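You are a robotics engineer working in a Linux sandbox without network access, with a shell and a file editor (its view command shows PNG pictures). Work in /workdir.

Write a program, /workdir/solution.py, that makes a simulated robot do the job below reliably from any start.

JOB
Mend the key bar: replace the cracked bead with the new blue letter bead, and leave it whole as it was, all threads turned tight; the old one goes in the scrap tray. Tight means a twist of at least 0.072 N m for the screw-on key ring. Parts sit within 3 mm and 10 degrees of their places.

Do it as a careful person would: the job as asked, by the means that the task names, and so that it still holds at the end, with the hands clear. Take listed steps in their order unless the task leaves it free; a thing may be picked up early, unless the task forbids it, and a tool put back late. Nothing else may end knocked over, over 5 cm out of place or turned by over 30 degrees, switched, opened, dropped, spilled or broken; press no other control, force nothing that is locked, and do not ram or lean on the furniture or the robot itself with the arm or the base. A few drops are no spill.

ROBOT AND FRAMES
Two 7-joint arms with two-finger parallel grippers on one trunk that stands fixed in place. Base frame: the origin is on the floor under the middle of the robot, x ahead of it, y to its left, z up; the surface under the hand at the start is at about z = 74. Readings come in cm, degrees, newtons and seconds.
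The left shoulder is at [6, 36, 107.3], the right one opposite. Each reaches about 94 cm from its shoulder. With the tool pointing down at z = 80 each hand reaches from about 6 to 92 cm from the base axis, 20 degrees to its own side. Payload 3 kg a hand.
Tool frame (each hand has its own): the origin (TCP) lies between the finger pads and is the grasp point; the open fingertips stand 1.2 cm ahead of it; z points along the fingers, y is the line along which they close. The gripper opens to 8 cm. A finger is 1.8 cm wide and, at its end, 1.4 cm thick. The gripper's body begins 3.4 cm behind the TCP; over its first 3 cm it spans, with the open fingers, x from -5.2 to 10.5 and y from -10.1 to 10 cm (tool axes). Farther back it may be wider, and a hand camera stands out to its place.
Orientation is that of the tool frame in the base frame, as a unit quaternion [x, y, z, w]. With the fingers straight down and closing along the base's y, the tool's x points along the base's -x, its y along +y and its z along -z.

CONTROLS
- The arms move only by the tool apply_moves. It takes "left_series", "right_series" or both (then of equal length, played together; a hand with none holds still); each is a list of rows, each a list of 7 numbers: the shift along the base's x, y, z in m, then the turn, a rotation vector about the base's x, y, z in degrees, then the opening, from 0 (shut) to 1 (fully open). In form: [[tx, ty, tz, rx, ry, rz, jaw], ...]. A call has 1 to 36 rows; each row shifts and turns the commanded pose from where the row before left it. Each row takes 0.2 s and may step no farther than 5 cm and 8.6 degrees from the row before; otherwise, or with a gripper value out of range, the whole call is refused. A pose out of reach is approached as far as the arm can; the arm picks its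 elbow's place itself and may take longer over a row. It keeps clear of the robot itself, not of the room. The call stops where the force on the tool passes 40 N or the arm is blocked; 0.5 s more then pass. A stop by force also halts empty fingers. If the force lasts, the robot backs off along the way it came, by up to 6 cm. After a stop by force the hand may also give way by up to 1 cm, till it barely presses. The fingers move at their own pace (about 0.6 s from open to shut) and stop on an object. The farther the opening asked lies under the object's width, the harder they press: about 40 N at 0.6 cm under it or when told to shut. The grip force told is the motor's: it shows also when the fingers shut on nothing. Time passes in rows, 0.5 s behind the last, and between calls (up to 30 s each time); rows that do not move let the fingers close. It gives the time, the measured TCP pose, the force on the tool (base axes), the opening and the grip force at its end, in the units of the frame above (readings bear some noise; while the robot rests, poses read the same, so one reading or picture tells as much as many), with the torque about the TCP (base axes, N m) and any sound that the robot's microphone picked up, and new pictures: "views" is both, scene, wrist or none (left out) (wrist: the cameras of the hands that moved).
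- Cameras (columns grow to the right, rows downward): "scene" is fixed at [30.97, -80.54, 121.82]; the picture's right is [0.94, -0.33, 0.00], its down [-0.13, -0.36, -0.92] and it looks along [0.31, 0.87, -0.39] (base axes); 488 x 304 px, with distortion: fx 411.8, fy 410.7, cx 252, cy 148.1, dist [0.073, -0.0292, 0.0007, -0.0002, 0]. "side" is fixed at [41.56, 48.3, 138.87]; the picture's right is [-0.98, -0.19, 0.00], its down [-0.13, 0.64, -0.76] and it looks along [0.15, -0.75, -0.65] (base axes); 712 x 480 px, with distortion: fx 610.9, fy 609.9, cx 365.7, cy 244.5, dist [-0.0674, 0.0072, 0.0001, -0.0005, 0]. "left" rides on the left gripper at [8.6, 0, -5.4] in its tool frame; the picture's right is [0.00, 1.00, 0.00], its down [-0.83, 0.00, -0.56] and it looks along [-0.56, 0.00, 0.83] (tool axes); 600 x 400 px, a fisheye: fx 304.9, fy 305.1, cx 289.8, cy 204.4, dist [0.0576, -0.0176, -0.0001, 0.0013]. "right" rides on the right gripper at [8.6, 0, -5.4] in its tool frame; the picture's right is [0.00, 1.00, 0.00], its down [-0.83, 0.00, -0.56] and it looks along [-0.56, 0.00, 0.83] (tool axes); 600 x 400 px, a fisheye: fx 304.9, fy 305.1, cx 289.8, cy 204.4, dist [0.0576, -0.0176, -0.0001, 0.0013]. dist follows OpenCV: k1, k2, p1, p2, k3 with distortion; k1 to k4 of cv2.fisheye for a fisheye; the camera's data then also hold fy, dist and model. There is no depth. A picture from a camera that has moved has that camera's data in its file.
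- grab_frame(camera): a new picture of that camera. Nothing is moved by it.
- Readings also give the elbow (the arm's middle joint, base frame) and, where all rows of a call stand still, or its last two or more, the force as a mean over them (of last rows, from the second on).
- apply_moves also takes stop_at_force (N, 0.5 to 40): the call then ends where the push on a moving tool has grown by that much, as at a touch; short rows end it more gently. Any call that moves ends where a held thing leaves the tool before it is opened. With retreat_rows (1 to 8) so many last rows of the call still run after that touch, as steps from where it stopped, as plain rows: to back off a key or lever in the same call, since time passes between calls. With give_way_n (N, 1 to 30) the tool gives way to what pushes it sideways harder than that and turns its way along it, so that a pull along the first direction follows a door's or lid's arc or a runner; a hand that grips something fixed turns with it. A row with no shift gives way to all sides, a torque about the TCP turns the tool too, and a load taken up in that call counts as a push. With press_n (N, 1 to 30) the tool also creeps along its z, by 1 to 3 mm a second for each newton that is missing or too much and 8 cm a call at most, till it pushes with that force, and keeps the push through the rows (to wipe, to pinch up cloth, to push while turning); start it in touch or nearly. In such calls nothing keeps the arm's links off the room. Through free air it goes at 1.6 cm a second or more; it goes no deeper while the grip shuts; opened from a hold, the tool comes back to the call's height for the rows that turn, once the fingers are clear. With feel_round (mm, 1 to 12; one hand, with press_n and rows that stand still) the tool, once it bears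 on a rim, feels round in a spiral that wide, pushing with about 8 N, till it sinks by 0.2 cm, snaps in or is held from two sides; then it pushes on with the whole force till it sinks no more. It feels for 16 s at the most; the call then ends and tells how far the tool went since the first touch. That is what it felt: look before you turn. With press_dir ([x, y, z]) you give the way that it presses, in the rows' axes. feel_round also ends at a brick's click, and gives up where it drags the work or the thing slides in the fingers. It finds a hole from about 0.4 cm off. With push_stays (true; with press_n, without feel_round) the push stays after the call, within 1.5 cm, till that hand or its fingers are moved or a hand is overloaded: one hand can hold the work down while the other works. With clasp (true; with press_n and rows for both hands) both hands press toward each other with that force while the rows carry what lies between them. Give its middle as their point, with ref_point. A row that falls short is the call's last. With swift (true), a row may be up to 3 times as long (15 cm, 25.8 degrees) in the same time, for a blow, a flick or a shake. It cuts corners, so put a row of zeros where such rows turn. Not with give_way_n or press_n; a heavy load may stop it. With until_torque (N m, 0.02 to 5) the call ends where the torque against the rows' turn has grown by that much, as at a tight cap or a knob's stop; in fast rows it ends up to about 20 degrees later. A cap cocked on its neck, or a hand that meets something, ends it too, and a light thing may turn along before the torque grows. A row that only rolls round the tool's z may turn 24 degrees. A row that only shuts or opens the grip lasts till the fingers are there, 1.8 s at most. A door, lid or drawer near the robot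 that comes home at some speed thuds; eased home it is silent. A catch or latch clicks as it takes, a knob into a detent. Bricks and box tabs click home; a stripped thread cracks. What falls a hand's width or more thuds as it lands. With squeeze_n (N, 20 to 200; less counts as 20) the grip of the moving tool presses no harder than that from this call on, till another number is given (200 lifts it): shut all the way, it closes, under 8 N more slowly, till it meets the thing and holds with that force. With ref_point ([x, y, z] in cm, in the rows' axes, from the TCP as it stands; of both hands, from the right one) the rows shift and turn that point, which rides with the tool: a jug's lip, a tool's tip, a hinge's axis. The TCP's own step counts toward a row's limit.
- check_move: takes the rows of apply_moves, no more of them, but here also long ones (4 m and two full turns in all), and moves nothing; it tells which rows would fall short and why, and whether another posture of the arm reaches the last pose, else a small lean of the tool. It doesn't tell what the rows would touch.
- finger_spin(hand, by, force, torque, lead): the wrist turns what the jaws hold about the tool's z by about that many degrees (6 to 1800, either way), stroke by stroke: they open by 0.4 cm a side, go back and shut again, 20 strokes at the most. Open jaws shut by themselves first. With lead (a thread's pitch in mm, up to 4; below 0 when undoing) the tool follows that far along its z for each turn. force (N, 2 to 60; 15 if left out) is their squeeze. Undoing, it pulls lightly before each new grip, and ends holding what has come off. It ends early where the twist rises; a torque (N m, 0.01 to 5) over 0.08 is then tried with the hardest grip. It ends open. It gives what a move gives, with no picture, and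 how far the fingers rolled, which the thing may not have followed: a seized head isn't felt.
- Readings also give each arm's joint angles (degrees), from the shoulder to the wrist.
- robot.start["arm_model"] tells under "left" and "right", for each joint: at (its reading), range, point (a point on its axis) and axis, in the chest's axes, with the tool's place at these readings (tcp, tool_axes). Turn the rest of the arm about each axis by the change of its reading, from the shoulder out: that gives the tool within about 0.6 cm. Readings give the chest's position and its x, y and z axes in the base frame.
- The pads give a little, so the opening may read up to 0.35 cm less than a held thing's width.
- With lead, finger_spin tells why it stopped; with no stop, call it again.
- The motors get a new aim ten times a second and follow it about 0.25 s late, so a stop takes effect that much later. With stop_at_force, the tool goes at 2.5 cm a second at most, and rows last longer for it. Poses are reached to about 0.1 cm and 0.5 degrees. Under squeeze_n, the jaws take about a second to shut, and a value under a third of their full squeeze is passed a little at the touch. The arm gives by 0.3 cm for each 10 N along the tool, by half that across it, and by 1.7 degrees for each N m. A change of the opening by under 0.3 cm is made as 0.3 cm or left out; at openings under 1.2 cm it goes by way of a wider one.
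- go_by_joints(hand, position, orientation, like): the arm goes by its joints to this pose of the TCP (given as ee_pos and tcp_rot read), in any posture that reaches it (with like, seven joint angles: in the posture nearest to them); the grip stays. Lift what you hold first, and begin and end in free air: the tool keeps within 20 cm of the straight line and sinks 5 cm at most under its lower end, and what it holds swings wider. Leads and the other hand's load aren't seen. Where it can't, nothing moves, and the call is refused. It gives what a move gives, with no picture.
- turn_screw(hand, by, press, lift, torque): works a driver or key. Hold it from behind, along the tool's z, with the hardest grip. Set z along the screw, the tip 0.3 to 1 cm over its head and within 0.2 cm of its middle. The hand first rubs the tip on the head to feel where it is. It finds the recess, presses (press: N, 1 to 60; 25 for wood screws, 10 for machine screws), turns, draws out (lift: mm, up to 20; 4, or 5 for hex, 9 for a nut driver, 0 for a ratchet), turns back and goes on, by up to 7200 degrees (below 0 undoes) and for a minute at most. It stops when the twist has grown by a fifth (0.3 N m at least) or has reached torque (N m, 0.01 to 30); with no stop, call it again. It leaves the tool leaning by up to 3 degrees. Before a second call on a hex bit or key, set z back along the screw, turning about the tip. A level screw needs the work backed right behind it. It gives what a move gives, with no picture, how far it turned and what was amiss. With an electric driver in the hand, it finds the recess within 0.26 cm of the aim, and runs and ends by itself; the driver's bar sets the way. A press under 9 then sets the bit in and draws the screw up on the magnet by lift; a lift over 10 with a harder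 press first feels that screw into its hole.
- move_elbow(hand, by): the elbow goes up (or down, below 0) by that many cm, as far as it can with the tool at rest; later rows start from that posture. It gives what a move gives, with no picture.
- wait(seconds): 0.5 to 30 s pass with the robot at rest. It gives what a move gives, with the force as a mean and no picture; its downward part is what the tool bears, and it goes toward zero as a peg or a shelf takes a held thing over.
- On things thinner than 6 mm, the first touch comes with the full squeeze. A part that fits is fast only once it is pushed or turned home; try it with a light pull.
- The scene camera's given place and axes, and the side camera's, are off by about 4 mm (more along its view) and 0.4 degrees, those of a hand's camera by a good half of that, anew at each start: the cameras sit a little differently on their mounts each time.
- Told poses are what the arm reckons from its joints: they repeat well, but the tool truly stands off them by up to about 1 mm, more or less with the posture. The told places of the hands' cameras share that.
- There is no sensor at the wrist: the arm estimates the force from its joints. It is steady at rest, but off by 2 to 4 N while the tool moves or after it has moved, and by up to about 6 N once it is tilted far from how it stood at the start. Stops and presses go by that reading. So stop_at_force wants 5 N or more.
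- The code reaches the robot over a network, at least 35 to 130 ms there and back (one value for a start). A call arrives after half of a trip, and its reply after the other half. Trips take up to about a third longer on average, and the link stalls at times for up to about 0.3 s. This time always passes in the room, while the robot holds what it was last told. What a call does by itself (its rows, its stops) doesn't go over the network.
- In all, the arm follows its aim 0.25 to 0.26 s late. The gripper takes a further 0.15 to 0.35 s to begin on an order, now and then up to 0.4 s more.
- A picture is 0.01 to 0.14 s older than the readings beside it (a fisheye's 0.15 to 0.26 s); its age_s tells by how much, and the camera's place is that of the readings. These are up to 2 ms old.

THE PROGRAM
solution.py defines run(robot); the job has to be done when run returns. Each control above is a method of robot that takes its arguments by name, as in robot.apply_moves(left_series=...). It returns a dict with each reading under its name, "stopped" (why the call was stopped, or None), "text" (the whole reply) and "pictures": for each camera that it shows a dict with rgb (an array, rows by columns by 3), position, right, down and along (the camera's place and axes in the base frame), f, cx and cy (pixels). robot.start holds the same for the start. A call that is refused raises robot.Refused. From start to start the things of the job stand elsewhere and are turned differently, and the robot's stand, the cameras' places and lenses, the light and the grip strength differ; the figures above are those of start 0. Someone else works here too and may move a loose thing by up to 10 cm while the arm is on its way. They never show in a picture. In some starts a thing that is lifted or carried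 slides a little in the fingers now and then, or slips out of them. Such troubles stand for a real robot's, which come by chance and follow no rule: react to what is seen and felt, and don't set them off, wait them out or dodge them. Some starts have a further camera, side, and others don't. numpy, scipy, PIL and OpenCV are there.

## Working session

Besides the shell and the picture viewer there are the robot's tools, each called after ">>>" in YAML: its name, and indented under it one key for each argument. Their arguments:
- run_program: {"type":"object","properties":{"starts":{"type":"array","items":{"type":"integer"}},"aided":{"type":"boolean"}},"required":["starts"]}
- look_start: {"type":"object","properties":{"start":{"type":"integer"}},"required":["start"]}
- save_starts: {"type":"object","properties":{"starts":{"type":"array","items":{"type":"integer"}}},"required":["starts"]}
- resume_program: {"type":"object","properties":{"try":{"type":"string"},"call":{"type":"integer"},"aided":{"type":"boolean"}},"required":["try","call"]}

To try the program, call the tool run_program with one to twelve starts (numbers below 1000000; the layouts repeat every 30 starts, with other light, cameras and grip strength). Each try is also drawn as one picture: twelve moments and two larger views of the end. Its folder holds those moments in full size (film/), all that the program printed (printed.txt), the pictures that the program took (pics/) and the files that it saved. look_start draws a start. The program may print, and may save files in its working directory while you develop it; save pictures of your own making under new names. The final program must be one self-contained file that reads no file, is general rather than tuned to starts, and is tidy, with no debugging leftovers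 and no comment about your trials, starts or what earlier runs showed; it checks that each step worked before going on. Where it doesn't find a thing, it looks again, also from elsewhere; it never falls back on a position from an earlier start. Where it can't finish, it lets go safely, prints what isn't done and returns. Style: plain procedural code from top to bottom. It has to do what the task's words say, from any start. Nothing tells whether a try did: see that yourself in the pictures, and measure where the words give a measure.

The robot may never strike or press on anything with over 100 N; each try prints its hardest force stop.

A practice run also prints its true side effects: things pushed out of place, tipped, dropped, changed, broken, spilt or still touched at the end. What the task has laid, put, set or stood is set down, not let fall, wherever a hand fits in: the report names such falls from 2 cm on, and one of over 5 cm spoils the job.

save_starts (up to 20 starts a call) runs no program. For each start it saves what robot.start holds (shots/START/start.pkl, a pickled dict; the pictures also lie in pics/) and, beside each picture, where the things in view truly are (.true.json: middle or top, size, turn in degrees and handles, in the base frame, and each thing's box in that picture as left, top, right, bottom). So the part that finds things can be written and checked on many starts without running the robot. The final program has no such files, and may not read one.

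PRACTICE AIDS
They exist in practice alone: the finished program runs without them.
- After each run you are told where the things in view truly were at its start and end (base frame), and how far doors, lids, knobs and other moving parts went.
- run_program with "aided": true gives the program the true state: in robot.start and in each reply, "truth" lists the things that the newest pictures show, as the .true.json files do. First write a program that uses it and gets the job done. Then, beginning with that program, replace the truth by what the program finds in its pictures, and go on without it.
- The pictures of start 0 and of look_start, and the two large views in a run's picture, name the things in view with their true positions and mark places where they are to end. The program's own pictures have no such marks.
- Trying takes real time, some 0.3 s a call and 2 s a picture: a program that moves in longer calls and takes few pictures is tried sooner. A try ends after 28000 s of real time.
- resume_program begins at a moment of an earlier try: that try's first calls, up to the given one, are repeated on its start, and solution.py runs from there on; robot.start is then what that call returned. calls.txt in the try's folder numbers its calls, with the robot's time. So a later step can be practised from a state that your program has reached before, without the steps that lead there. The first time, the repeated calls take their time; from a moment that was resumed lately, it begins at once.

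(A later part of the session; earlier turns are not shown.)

>>> run_program:
  starts: [448,449,450,451,452,453,454,455,456,457,458,459]

```text
start 448: the program ran to its end; ended at 701 s after 434 calls; force stops 0; side effects: none; picture: runs/073_start448/film.png
truly, at the start (base frame, cm): bead bar middle [58.5, -16.5, 81.0], turned -90.0 degrees; flower bead middle [58.5, -16.5, 77.6], turned -90.0 degrees; letter bead middle [58.5, -16.5, 78.8], turned -90.0 degrees; letter bead middle [58.5, -16.5, 80.2], turned -90.0 degrees; letter bead middle [58.5, -16.5, 81.6], turned -90.0 degrees; letter bead middle [53.5, -21.7, 74.7], turned 59.0 degrees; letter bead middle [58.5, -16.5, 84.4], turned -90.0 degrees; star bead middle [58.6, -16.5, 85.5], turned -90.0 degrees; screw-on key ring middle [58.5, -16.6, 88.0], turned -90.0 degrees; cracked bead middle [58.5, -16.5, 83.0], turned -90.0 degrees; scrap tray top [67.2, -16.3, 74.4], turned 88.0 degrees; spare bead middle [55.5, -29.6, 75.6], turned -89.0 degrees; spare bead middle [55.5, -38.8, 75.6], turned -86.0 degrees; felt bead board middle [55.5, -36.5, 74.5], turned -90.0 degrees; suede tassel middle [99.9, 25.0, 104.5], turned -86.0 degrees; capsule cup middle [45.5, -54.0, 75.3], turned -90.0 degrees
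truly, at the end (base frame, cm): bead bar middle [58.5, -16.5, 81.0], turned -90.0 degrees; flower bead middle [58.5, -16.5, 77.6], turned -90.0 degrees; letter bead middle [58.5, -16.5, 78.8], turned -90.0 degrees; letter bead middle [58.5, -16.5, 80.2], turned -90.0 degrees; letter bead middle [58.5, -16.5, 81.6], turned -90.0 degrees; letter bead middle [58.5, -16.6, 83.0], turned 90.0 degrees; letter bead middle [58.5, -16.6, 84.4], turned -90.0 degrees; star bead middle [58.7, -16.6, 85.5], turned -89.0 degrees; screw-on key ring middle [58.5, -16.6, 88.0], turned -89.0 degrees; cracked bead middle [67.1, -16.2, 75.1], turned 150.0 degrees; scrap tray top [67.2, -16.3, 74.4], turned 88.0 degrees; spare bead middle [55.5, -38.8, 75.6], turned -86.0 degrees; spare bead middle [55.5, -29.6, 75.6], turned -89.0 degrees; felt bead board middle [55.5, -36.5, 74.5], turned -90.0 degrees; capsule cup middle [45.5, -54.0, 75.3], turned -90.0 degrees; capsule cup middle [55.0, -54.0, 75.3], turned -90.0 degrees
The key bar is mended.

start 449: the program ran to its end; ended at 749 s after 490 calls; force stops 0; side effects: none; picture: runs/073_start449/film.png
truly, at the start (base frame, cm): bead bar middle [73.5, -6.5, 81.0], turned -90.0 degrees; flower bead middle [73.5, -6.5, 77.6], turned -90.0 degrees; letter bead middle [73.5, -6.5, 78.8], turned -90.0 degrees; letter bead middle [73.5, -6.5, 80.2], turned -90.0 degrees; letter bead middle [73.5, -6.5, 81.6], turned -90.0 degrees; letter bead middle [60.8, -6.8, 74.7], turned 125.0 degrees; letter bead middle [73.5, -6.5, 84.4], turned -90.0 degrees; star bead middle [73.6, -6.5, 85.5], turned -90.0 degrees; screw-on key ring middle [73.5, -6.6, 88.0], turned -90.0 degrees; cracked bead middle [73.5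, -6.5, 83.0], turned -90.0 degrees; scrap tray top [71.5, 13.5, 74.4], turned -90.0 degrees; scrap tray middle [71.5, 13.5, 75.1], turned -90.0 degrees; spare bead middle [70.5, -19.6, 75.6], turned -89.0 degrees; spare bead middle [70.5, -28.8, 75.6], turned -86.0 degrees; felt bead board middle [70.5, -26.5, 74.5], turned -90.0 degrees
truly, at the end (base frame, cm): bead bar middle [73.5, -6.5, 81.0], turned -91.0 degrees; flower bead middle [73.5, -6.6, 77.6], turned -89.0 degrees; letter bead middle [73.5, -6.6, 78.8], turned -89.0 degrees; letter bead middle [73.5, -6.6, 80.2], turned -89.0 degrees; letter bead middle [73.5, -6.6, 81.6], turned -89.0 degrees; letter bead middle [73.6, -6.6, 83.0], turned 89.0 degrees; letter bead middle [73.6, -6.6, 84.4], turned -91.0 degrees; star bead middle [73.7, -6.6, 85.5], turned -89.0 degrees; screw-on key ring middle [73.5, -6.6, 88.0], turned -86.0 degrees; cracked bead middle [71.2, 13.4, 75.1], turned -180.0 degrees; scrap tray top [71.5, 13.5, 74.4], turned -90.0 degrees; capsule cup middle [60.5, -44.0, 75.3], turned -90.0 degrees; capsule cup middle [59.5, -52.5, 75.3], turned -90.0 degrees
The key bar is mended.

start 450: the program ran to its end; ended at 705 s after 459 calls; force stops 0; side effects: none; picture: runs/073_start450/film.png
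truly, at the start (base frame, cm): bead bar middle [58.5, -16.5, 81.0], turned -90.0 degrees; flower bead middle [58.5, -16.5, 77.6], turned -90.0 degrees; letter bead middle [58.5, -16.5, 78.8], turned -90.0 degrees; letter bead middle [58.5, -16.5, 80.2], turned -90.0 degrees; letter bead middle [58.5, -16.5, 81.6], turned -90.0 degrees; letter bead middle [51.7, -9.2, 74.7], turned 65.0 degrees; letter bead middle [58.5, -16.5, 84.4], turned -90.0 degrees; star bead middle [58.6, -16.5, 85.5], turned -90.0 degrees; screw-on key ring middle [58.5, -16.6, 88.0], turned -90.0 degrees; cracked bead middle [58.5, -16.5, 83.0], turned -90.0 degrees; scrap tray top [56.5, 3.5, 74.4], turned -90.0 degrees; scrap tray middle [56.5, 3.5, 75.1], turned -90.0 degrees; spare bead middle [55.5, -38.8, 75.6], turned -86.0 degrees; spare bead middle [55.5, -29.6, 75.6], turned -89.0 degrees; felt bead board middle [55.5, -36.5, 74.5], turned -90.0 degrees; capsule cup middle [45.5, -54.0, 75.3], turned -90.0 degrees
truly, at the end (base frame, cm): bead bar middle [58.5, -16.5, 81.0], turned -92.0 degrees; flower bead middle [58.6, -16.5, 77.6], turned -91.0 degrees; letter bead middle [58.5, -16.5, 78.8], turned -91.0 degrees; letter bead middle [58.5, -16.5, 80.2], turned -91.0 degrees; letter bead middle [58.5, -16.5, 81.6], turned -92.0 degrees; letter bead middle [58.5, -16.5, 83.0], turned 180.0 degrees; letter bead middle [58.5, -16.5, 84.4], turned -90.0 degrees; star bead middle [58.6, -16.5, 85.5], turned -90.0 degrees; screw-on key ring middle [58.5, -16.6, 88.0], turned -96.0 degrees; cracked bead middle [56.3, 3.5, 75.1], turned 179.0 degrees; scrap tray top [56.5, 3.5, 74.4], turned -90.0 degrees; spare bead middle [55.5, -38.8, 75.6], turned -86.0 degrees; spare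 bead middle [55.5, -29.6, 75.6], turned -89.0 degrees; felt bead board middle [55.5, -36.5, 74.5], turned -90.0 degrees; capsule cup middle [45.5, -54.0, 75.3], turned -90.0 degrees; capsule cup middle [55.0, -54.0, 75.3], turned -90.0 degrees
The key bar is mended.

start 451: the program ran to its end; ended at 649 s after 432 calls; force stops 0; side effects: none; picture: runs/073_start451/film.png
truly, at the start (base frame, cm): bead bar middle [68.5, -21.5, 81.0], turned -90.0 degrees; flower bead middle [68.5, -21.5, 77.6], turned -90.0 degrees; letter bead middle [68.5, -21.5, 78.8], turned -90.0 degrees; letter bead middle [68.5, -21.5, 80.2], turned -90.0 degrees; letter bead middle [68.5, -21.5, 81.6], turned -90.0 degrees; letter bead middle [60.8, -27.3, 74.7], turned 106.0 degrees; letter bead middle [68.5, -21.5, 84.4], turned -90.0 degrees; star bead middle [68.6, -21.5, 85.5], turned -90.0 degrees; screw-on key ring middle [68.5, -21.6, 88.0], turned -90.0 degrees; cracked bead middle [68.5, -21.5, 83.0], turned -90.0 degrees; scrap tray top [66.5, -1.5, 74.4], turned -90.0 degrees; spare bead middle [65.5, -34.6, 75.6], turned -89.0 degrees; spare bead middle [65.5, -43.8, 75.6], turned -86.0 degrees; scrap tray middle [66.5, -1.5, 75.1], turned -90.0 degrees; felt bead board middle [65.5, -41.5, 74.5], turned -90.0 degrees; capsule cup middle [55.5, -59.0, 75.3], turned -90.0 degrees
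truly, at the end (base frame, cm): bead bar middle [68.5, -21.5, 81.0], turned -90.0 degrees; flower bead middle [68.5, -21.5, 77.6], turned -91.0 degrees; letter bead middle [68.5, -21.5, 78.8], turned -91.0 degrees; letter bead middle [68.5, -21.5, 80.2], turned -91.0 degrees; letter bead middle [68.5, -21.5, 81.6], turned -91.0 degrees; letter bead middle [68.6, -21.5, 83.0], turned -180.0 degrees; letter bead middle [68.6, -21.5, 84.4], turned -89.0 degrees; star bead middle [68.7, -21.6, 85.5], turned -92.0 degrees; screw-on key ring middle [68.5, -21.6, 88.0], turned -99.0 degrees; cracked bead middle [66.2, -1.4, 75.1], turned -180.0 degrees; scrap tray top [66.5, -1.5, 74.4], turned -90.0 degrees; spare bead middle [65.5, -34.6, 75.6], turned -89.0 degrees; spare bead middle [65.5, -43.8, 75.6], turned -86.0 degrees; felt bead board middle [65.5, -41.5, 74.5], turned -90.0 degrees; capsule cup middle [55.5, -59.0, 75.3], turned -90.0 degrees
The key bar is mended.

start 452: the program ran to its end; ended at 672 s after 419 calls; force stops 0; side effects: none; picture: runs/073_start452/film.png
truly, at the start (base frame, cm): bead bar middle [68.5, -6.5, 81.0], turned -90.0 degrees; flower bead middle [68.5, -6.5, 77.6], turned -90.0 degrees; letter bead middle [68.5, -6.5, 78.8], turned -90.0 degrees; letter bead middle [68.5, -6.5, 80.2], turned -90.0 degrees; letter bead middle [68.5, -6.5, 81.6], turned -90.0 degrees; letter bead middle [54.2, -11.4, 74.7], turned -141.0 degrees; letter bead middle [68.5, -6.5, 84.4], turned -90.0 degrees; star bead middle [68.6, -6.5, 85.5], turned -90.0 degrees; screw-on key ring middle [68.5, -6.6, 88.0], turned -90.0 degrees; cracked bead middle [68.5, -6.5, 83.0], turned -90.0 degrees; scrap tray top [66.5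, 13.5, 74.4], turned -90.0 degrees; spare bead middle [65.5, -28.8, 75.6], turned -86.0 degrees; spare bead middle [65.5, -19.6, 75.6], turned -89.0 degrees; felt bead board middle [65.5, -26.5, 74.5], turned -90.0 degrees; scrap tray middle [66.5, 13.5, 75.1], turned -90.0 degrees; capsule cup middle [55.5, -44.0, 75.3], turned -90.0 degrees
truly, at the end (base frame, cm): bead bar middle [68.5, -6.5, 81.0], turned -91.0 degrees; flower bead middle [68.5, -6.5, 77.6], turned -90.0 degrees; letter bead middle [68.5, -6.5, 78.8], turned -90.0 degrees; letter bead middle [68.5, -6.5, 80.2], turned -90.0 degrees; letter bead middle [68.5, -6.5, 81.6], turned -90.0 degrees; letter bead middle [68.5, -6.5, 83.0], turned -180.0 degrees; letter bead middle [68.5, -6.5, 84.4], turned -90.0 degrees; star bead middle [68.6, -6.5, 85.5], turned -85.0 degrees; screw-on key ring middle [68.5, -6.5, 88.0], turned -90.0 degrees; cracked bead middle [66.4, 13.4, 75.1], turned 180.0 degrees; scrap tray top [66.5, 13.5, 74.4], turned -90.0 degrees; capsule cup middle [55.5, -44.0, 75.3], turned -90.0 degrees; capsule cup middle [54.5, -52.5, 75.3], turned -90.0 degrees; spare bead middle [65.5, -28.8, 75.6], turned -86.0 degrees; capsule cup middle [65.0, -44.0, 75.3], turned -90.0 degrees; felt bead board middle [65.5, -26.5, 74.5], turned -90.0 degrees
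The key bar is mended.

start 453: the program ran to its end; ended at 765 s after 493 calls; force stops 0; side effects: none; picture: runs/073_start453/film.png
truly, at the start (base frame, cm): bead bar middle [78.5, -6.5, 81.0], turned -90.0 degrees; flower bead middle [78.5, -6.5, 77.6], turned -90.0 degrees; letter bead middle [78.5, -6.5, 78.8], turned -90.0 degrees; letter bead middle [78.5, -6.5, 80.2], turned -90.0 degrees; letter bead middle [78.5, -6.5, 81.6], turned -90.0 degrees; letter bead middle [87.9, -7.6, 74.7], turned -20.0 degrees; letter bead middle [78.5, -6.5, 84.4], turned -90.0 degrees; star bead middle [78.6, -6.5, 85.5], turned -90.0 degrees; screw-on key ring middle [78.5, -6.6, 88.0], turned -90.0 degrees; cracked bead middle [78.5, -6.5, 83.0], turned -90.0 degrees; scrap tray top [75.2, 2.6, 74.4], turned 38.0 degrees; capsule cup middle [65.5, -44.0, 75.3], turned -90.0 degrees; spare bead middle [75.5, -28.8, 75.6], turned -86.0 degrees; felt bead board middle [75.5, -26.5, 74.5], turned -90.0 degrees; spare bead middle [75.5, -19.6, 75.6], turned -89.0 degrees; capsule cup middle [75.0, -44.0, 75.3], turned -90.0 degrees
truly, at the end (base frame, cm): bead bar middle [78.5, -6.5, 81.0], turned -91.0 degrees; flower bead middle [78.5, -6.4, 77.6], turned -89.0 degrees; letter bead middle [78.5, -6.4, 78.8], turned -89.0 degrees; letter bead middle [78.5, -6.4, 80.2], turned -89.0 degrees; letter bead middle [78.5, -6.4, 81.6], turned -89.0 degrees; letter bead middle [78.5, -6.4, 83.0], turned 90.0 degrees; letter bead middle [78.5, -6.5, 84.4], turned -90.0 degrees; star bead middle [78.7, -6.5, 85.5], turned -91.0 degrees; screw-on key ring middle [78.5, -6.6, 88.0], turned -97.0 degrees; cracked bead middle [75.1, 2.6, 75.1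], turned 160.0 degrees; scrap tray top [75.2, 2.6, 74.4], turned 38.0 degrees; capsule cup middle [65.5, -44.0, 75.3], turned -90.0 degrees; capsule cup middle [64.5, -52.5, 75.3], turned -90.0 degrees
The key bar is mended.

start 454: the program ran to its end; ended at 701 s after 451 calls; force stops 0; side effects: none; picture: runs/073_start454/film.png
truly, at the start (base frame, cm): bead bar middle [78.5, -1.5, 81.0], turned -90.0 degrees; flower bead middle [78.5, -1.5, 77.6], turned -90.0 degrees; letter bead middle [78.5, -1.5, 78.8], turned -90.0 degrees; letter bead middle [78.5, -1.5, 80.2], turned -90.0 degrees; letter bead middle [78.5, -1.5, 81.6], turned -90.0 degrees; letter bead middle [81.3, -19.4, 75.6], turned 5.0 degrees; letter bead middle [78.5, -1.5, 84.4], turned -90.0 degrees; star bead middle [78.6, -1.5, 85.5], turned -90.0 degrees; screw-on key ring middle [78.5, -1.6, 88.0], turned -90.0 degrees; cracked bead middle [78.5, -1.5, 83.0], turned -90.0 degrees; scrap tray top [76.5, 18.5, 74.4], turned -90.0 degrees; scrap tray middle [76.5, 18.5, 75.1], turned -90.0 degrees; spare bead middle [71.3, -21.8, 75.6], turned -112.0 degrees; felt bead board middle [72.3, -19.7, 74.5], turned -116.0 degrees; capsule cup middle [65.5, -39.0, 75.3], turned -90.0 degrees; spare bead middle [75.3, -13.5, 75.6], turned -115.0 degrees
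truly, at the end (base frame, cm): bead bar middle [78.5, -1.5, 81.0], turned -91.0 degrees; flower bead middle [78.5, -1.5, 77.6], turned -89.0 degrees; letter bead middle [78.5, -1.5, 78.8], turned -89.0 degrees; letter bead middle [78.5, -1.5, 80.2], turned -89.0 degrees; letter bead middle [78.5, -1.5, 81.6], turned -89.0 degrees; letter bead middle [78.5, -1.5, 83.0], turned 1.0 degrees; letter bead middle [78.5, -1.6, 84.4], turned -89.0 degrees; star bead middle [78.7, -1.5, 85.5], turned -88.0 degrees; screw-on key ring middle [78.5, -1.6, 88.0], turned -92.0 degrees; cracked bead middle [75.3, 17.7, 75.1], turned -155.0 degrees; scrap tray top [76.2, 18.6, 74.4], turned -91.0 degrees; capsule cup middle [65.5, -39.0, 75.3], turned -90.0 degrees; capsule cup middle [64.5, -47.5, 75.3], turned -90.0 degrees
The key bar is mended.

start 455: the program ran to its end; ended at 672 s after 451 calls; force stops 0; side effects: none; picture: runs/073_start455/film.png
truly, at the start (base frame, cm): bead bar middle [68.5, -16.5, 81.0], turned -90.0 degrees; flower bead middle [68.5, -16.5, 77.6], turned -90.0 degrees; letter bead middle [68.5, -16.5, 78.8], turned -90.0 degrees; letter bead middle [68.5, -16.5, 80.2], turned -90.0 degrees; letter bead middle [68.5, -16.5, 81.6], turned -90.0 degrees; letter bead middle [49.9, -31.6, 75.6], turned 93.0 degrees; letter bead middle [68.5, -16.5, 84.4], turned -90.0 degrees; star bead middle [68.6, -16.5, 85.5], turned -90.0 degrees; screw-on key ring middle [68.5, -16.6, 88.0], turned -90.0 degrees; cracked bead middle [68.5, -16.5, 83.0], turned -90.0 degrees; scrap tray top [66.5, 3.5, 74.4], turned -90.0 degrees; scrap tray middle [66.5, 3.5, 75.1], turned -90.0 degrees; spare bead middle [56.6, -29.4, 75.6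], turned -51.0 degrees; spare bead middle [62.3, -36.6, 75.6], turned -48.0 degrees; felt bead board middle [60.9, -34.8, 74.5], turned -52.0 degrees; capsule cup middle [55.5, -54.0, 75.3], turned -90.0 degrees
truly, at the end (base frame, cm): bead bar middle [68.5, -16.5, 81.0], turned -89.0 degrees; flower bead middle [68.5, -16.5, 77.6], turned -90.0 degrees; letter bead middle [68.5, -16.5, 78.8], turned -90.0 degrees; letter bead middle [68.5, -16.5, 80.2], turned -90.0 degrees; letter bead middle [68.5, -16.5, 81.6], turned -90.0 degrees; letter bead middle [68.5, -16.5, 83.0], turned 89.0 degrees; letter bead middle [68.5, -16.5, 84.4], turned -89.0 degrees; star bead middle [68.6, -16.5, 85.5], turned -88.0 degrees; screw-on key ring middle [68.5, -16.5, 88.0], turned -87.0 degrees; cracked bead middle [66.3, 3.7, 75.1], turned -180.0 degrees; scrap tray top [66.5, 3.5, 74.4], turned -90.0 degrees; spare bead middle [56.6, -29.4, 75.6], turned -51.0 degrees; spare bead middle [62.3, -36.6, 75.6], turned -48.0 degrees; felt bead board middle [60.9, -34.8, 74.5], turned -52.0 degrees; capsule cup middle [55.5, -54.0, 75.3], turned -90.0 degrees
The key bar is mended.

start 456: the program ran to its end; ended at 782 s after 525 calls; force stops 0; side effects: none; picture: runs/073_start456/film.png
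truly, at the start (base frame, cm): bead bar middle [78.5, -6.5, 81.0], turned -90.0 degrees; flower bead middle [78.5, -6.5, 77.6], turned -90.0 degrees; letter bead middle [78.5, -6.5, 78.8], turned -90.0 degrees; letter bead middle [78.5, -6.5, 80.2], turned -90.0 degrees; letter bead middle [78.5, -6.5, 81.6], turned -90.0 degrees; letter bead middle [90.8, -15.8, 74.7], turned -104.0 degrees; letter bead middle [78.5, -6.5, 84.4], turned -90.0 degrees; star bead middle [78.6, -6.5, 85.5], turned -90.0 degrees; screw-on key ring middle [78.5, -6.6, 88.0], turned -90.0 degrees; cracked bead middle [78.5, -6.5, 83.0], turned -90.0 degrees; scrap tray top [85.3, -1.1, 74.4], turned 98.0 degrees; spare bead middle [75.5, -19.6, 75.6], turned -89.0 degrees; spare bead middle [75.5, -28.8, 75.6], turned -86.0 degrees; felt bead board middle [75.5, -26.5, 74.5], turned -90.0 degrees; capsule cup middle [65.5, -44.0, 75.3], turned -90.0 degrees; capsule cup middle [75.0, -44.0, 75.3], turned -90.0 degrees
truly, at the end (base frame, cm): bead bar middle [78.5, -6.5, 81.0], turned -90.0 degrees; flower bead middle [78.5, -6.5, 77.6], turned -90.0 degrees; letter bead middle [78.5, -6.5, 78.8], turned -90.0 degrees; letter bead middle [78.5, -6.5, 80.2], turned -90.0 degrees; letter bead middle [78.6, -6.5, 81.6], turned -90.0 degrees; letter bead middle [78.5, -6.5, 83.0], turned 0.0 degrees; letter bead middle [78.5, -6.5, 84.4], turned -91.0 degrees; star bead middle [78.6, -6.5, 85.5], turned -89.0 degrees; screw-on key ring middle [78.5, -6.5, 88.0], turned -87.0 degrees; cracked bead middle [84.9, 0.6, 75.1], turned 130.0 degrees; scrap tray top [85.3, -1.0, 74.4], turned 98.0 degrees; capsule cup middle [65.5, -44.0, 75.3], turned -90.0 degrees; capsule cup middle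 [64.5, -52.5, 75.3], turned -90.0 degrees
The key bar is mended.

start 457: the program ran to its end; ended at 654 s after 430 calls; force stops 0; side effects: none; picture: runs/073_start457/film.png
truly, at the start (base frame, cm): bead bar middle [68.5, -21.5, 81.0], turned -90.0 degrees; flower bead middle [68.5, -21.5, 77.6], turned -90.0 degrees; letter bead middle [68.5, -21.5, 78.8], turned -90.0 degrees; letter bead middle [68.5, -21.5, 80.2], turned -90.0 degrees; letter bead middle [68.5, -21.5, 81.6], turned -90.0 degrees; letter bead middle [58.1, -17.6, 74.7], turned 67.0 degrees; letter bead middle [68.5, -21.5, 84.4], turned -90.0 degrees; star bead middle [68.6, -21.5, 85.5], turned -90.0 degrees; screw-on key ring middle [68.5, -21.6, 88.0], turned -90.0 degrees; cracked bead middle [68.5, -21.5, 83.0], turned -90.0 degrees; scrap tray top [66.5, -1.5, 74.4], turned -90.0 degrees; scrap tray middle [66.5, -1.5, 75.1], turned -90.0 degrees; spare bead middle [65.5, -34.6, 75.6], turned -89.0 degrees; spare bead middle [65.5, -43.8, 75.6], turned -86.0 degrees
truly, at the end (base frame, cm): bead bar middle [68.5, -21.5, 81.0], turned -89.0 degrees; flower bead middle [68.5, -21.5, 77.6], turned -90.0 degrees; letter bead middle [68.5, -21.5, 78.8], turned -90.0 degrees; letter bead middle [68.5, -21.5, 80.2], turned -90.0 degrees; letter bead middle [68.5, -21.5, 81.6], turned -90.0 degrees; letter bead middle [68.5, -21.4, 83.0], turned -179.0 degrees; letter bead middle [68.5, -21.5, 84.4], turned -89.0 degrees; star bead middle [68.6, -21.5, 85.5], turned -89.0 degrees; screw-on key ring middle [68.5, -21.5, 88.0], turned -89.0 degrees; cracked bead middle [66.5, -1.5, 75.1], turned 180.0 degrees; scrap tray top [66.5, -1.5, 74.4], turned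 -90.0 degrees; spare bead middle [65.5, -34.6, 75.6], turned -89.0 degrees; spare bead middle [65.5, -43.8, 75.6], turned -86.0 degrees; felt bead board middle [65.5, -41.5, 74.5], turned -90.0 degrees; capsule cup middle [55.5, -59.0, 75.3], turned -90.0 degrees
The key bar is mended.

start 458: the program ran to its end; ended at 673 s after 417 calls; force stops 0; side effects: none; picture: runs/073_start458/film.png
truly, at the start (base frame, cm): flower bead middle [58.5, -11.5, 77.6], turned -90.0 degrees; letter bead middle [58.5, -11.5, 78.8], turned -90.0 degrees; letter bead middle [58.5, -11.5, 80.2], turned -90.0 degrees; letter bead middle [58.5, -11.5, 81.6], turned -90.0 degrees; letter bead middle [52.3, -18.2, 75.6], turned 78.0 degrees; letter bead middle [58.5, -11.5, 84.4], turned -90.0 degrees; star bead middle [58.6, -11.5, 85.5], turned -90.0 degrees; screw-on key ring middle [58.5, -11.6, 88.0], turned -90.0 degrees; cracked bead middle [58.5, -11.5, 83.0], turned -90.0 degrees; scrap tray top [56.5, 8.5, 74.4], turned -90.0 degrees; scrap tray middle [56.5, 8.5, 75.1], turned -90.0 degrees; spare bead middle [56.5, -29.6, 75.6], turned -100.0 degrees; felt bead board middle [57.0, -27.4, 74.5], turned -104.0 degrees; spare bead middle [58.7, -20.7, 75.6], turned -103.0 degrees; suede tassel middle [99.9, 30.0, 104.5], turned -86.0 degrees; capsule cup middle [45.5, -49.0, 75.3], turned -90.0 degrees
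truly, at the end (base frame, cm): flower bead middle [58.5, -11.5, 77.6], turned -90.0 degrees; letter bead middle [58.5, -11.5, 78.8], turned -90.0 degrees; letter bead middle [58.5, -11.5, 80.2], turned -90.0 degrees; letter bead middle [58.5, -11.5, 81.6], turned -90.0 degrees; letter bead middle [58.5, -11.5, 83.0], turned 90.0 degrees; letter bead middle [58.5, -11.5, 84.4], turned -91.0 degrees; star bead middle [58.6, -11.4, 85.5], turned -94.0 degrees; screw-on key ring middle [58.5, -11.5, 88.0], turned -95.0 degrees; cracked bead middle [56.2, 8.6, 75.1], turned 180.0 degrees; scrap tray top [56.5, 8.5, 74.4], turned -90.0 degrees; capsule cup middle [45.5, -49.0, 75.3], turned -90.0 degrees; spare bead middle [56.5, -29.6, 75.6], turned -100.0 degrees; capsule cup middle [55.0, -49.0, 75.3], turned -90.0 degrees; felt bead board middle [57.0, -27.4, 74.5], turned -104.0 degrees; capsule cup middle [44.5, -57.5, 75.3], turned -90.0 degrees; spare bead middle [58.7, -20.7, 75.6], turned -103.0 degrees
The key bar is mended.

start 459: the program ran to its end; ended at 662 s after 434 calls; force stops 0; side effects: none; picture: runs/073_start459/film.png
truly, at the start (base frame, cm): bead bar middle [78.5, -1.5, 81.0], turned -90.0 degrees; flower bead middle [78.5, -1.5, 77.6], turned -90.0 degrees; letter bead middle [78.5, -1.5, 78.8], turned -90.0 degrees; letter bead middle [78.5, -1.5, 80.2], turned -90.0 degrees; letter bead middle [78.5, -1.5, 81.6], turned -90.0 degrees; letter bead middle [71.7, -4.5, 74.7], turned 157.0 degrees; letter bead middle [78.5, -1.5, 84.4], turned -90.0 degrees; star bead middle [78.6, -1.5, 85.5], turned -90.0 degrees; screw-on key ring middle [78.5, -1.6, 88.0], turned -90.0 degrees; cracked bead middle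 [78.5, -1.5, 83.0], turned -90.0 degrees; scrap tray top [70.7, 4.7, 74.4], turned 62.0 degrees; capsule cup middle [65.5, -39.0, 75.3], turned -90.0 degrees; spare bead middle [75.5, -23.8, 75.6], turned -86.0 degrees; felt bead board middle [75.5, -21.5, 74.5], turned -90.0 degrees; spare bead middle [75.5, -14.6, 75.6], turned -89.0 degrees; capsule cup middle [64.5, -47.5, 75.3], turned -90.0 degrees
truly, at the end (base frame, cm): bead bar middle [78.5, -1.6, 81.0], turned -89.0 degrees; flower bead middle [78.6, -1.6, 77.6], turned -86.0 degrees; letter bead middle [78.6, -1.6, 78.8], turned -86.0 degrees; letter bead middle [78.6, -1.6, 80.2], turned -86.0 degrees; letter bead middle [78.6, -1.6, 81.6], turned -86.0 degrees; letter bead middle [78.5, -1.5, 83.0], turned -179.0 degrees; letter bead middle [78.5, -1.5, 84.4], turned -89.0 degrees; star bead middle [78.7, -1.6, 85.5], turned -90.0 degrees; screw-on key ring middle [78.5, -1.6, 88.0], turned -87.0 degrees; cracked bead middle [70.3, 4.7, 75.1], turned -180.0 degrees; scrap tray top [70.7, 4.7, 74.4], turned 62.0 degrees; capsule cup middle [65.5, -39.0, 75.3], turned -90.0 degrees; capsule cup middle [64.5, -47.5, 75.3], turned -90.0 degrees
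The key bar is mended.
```

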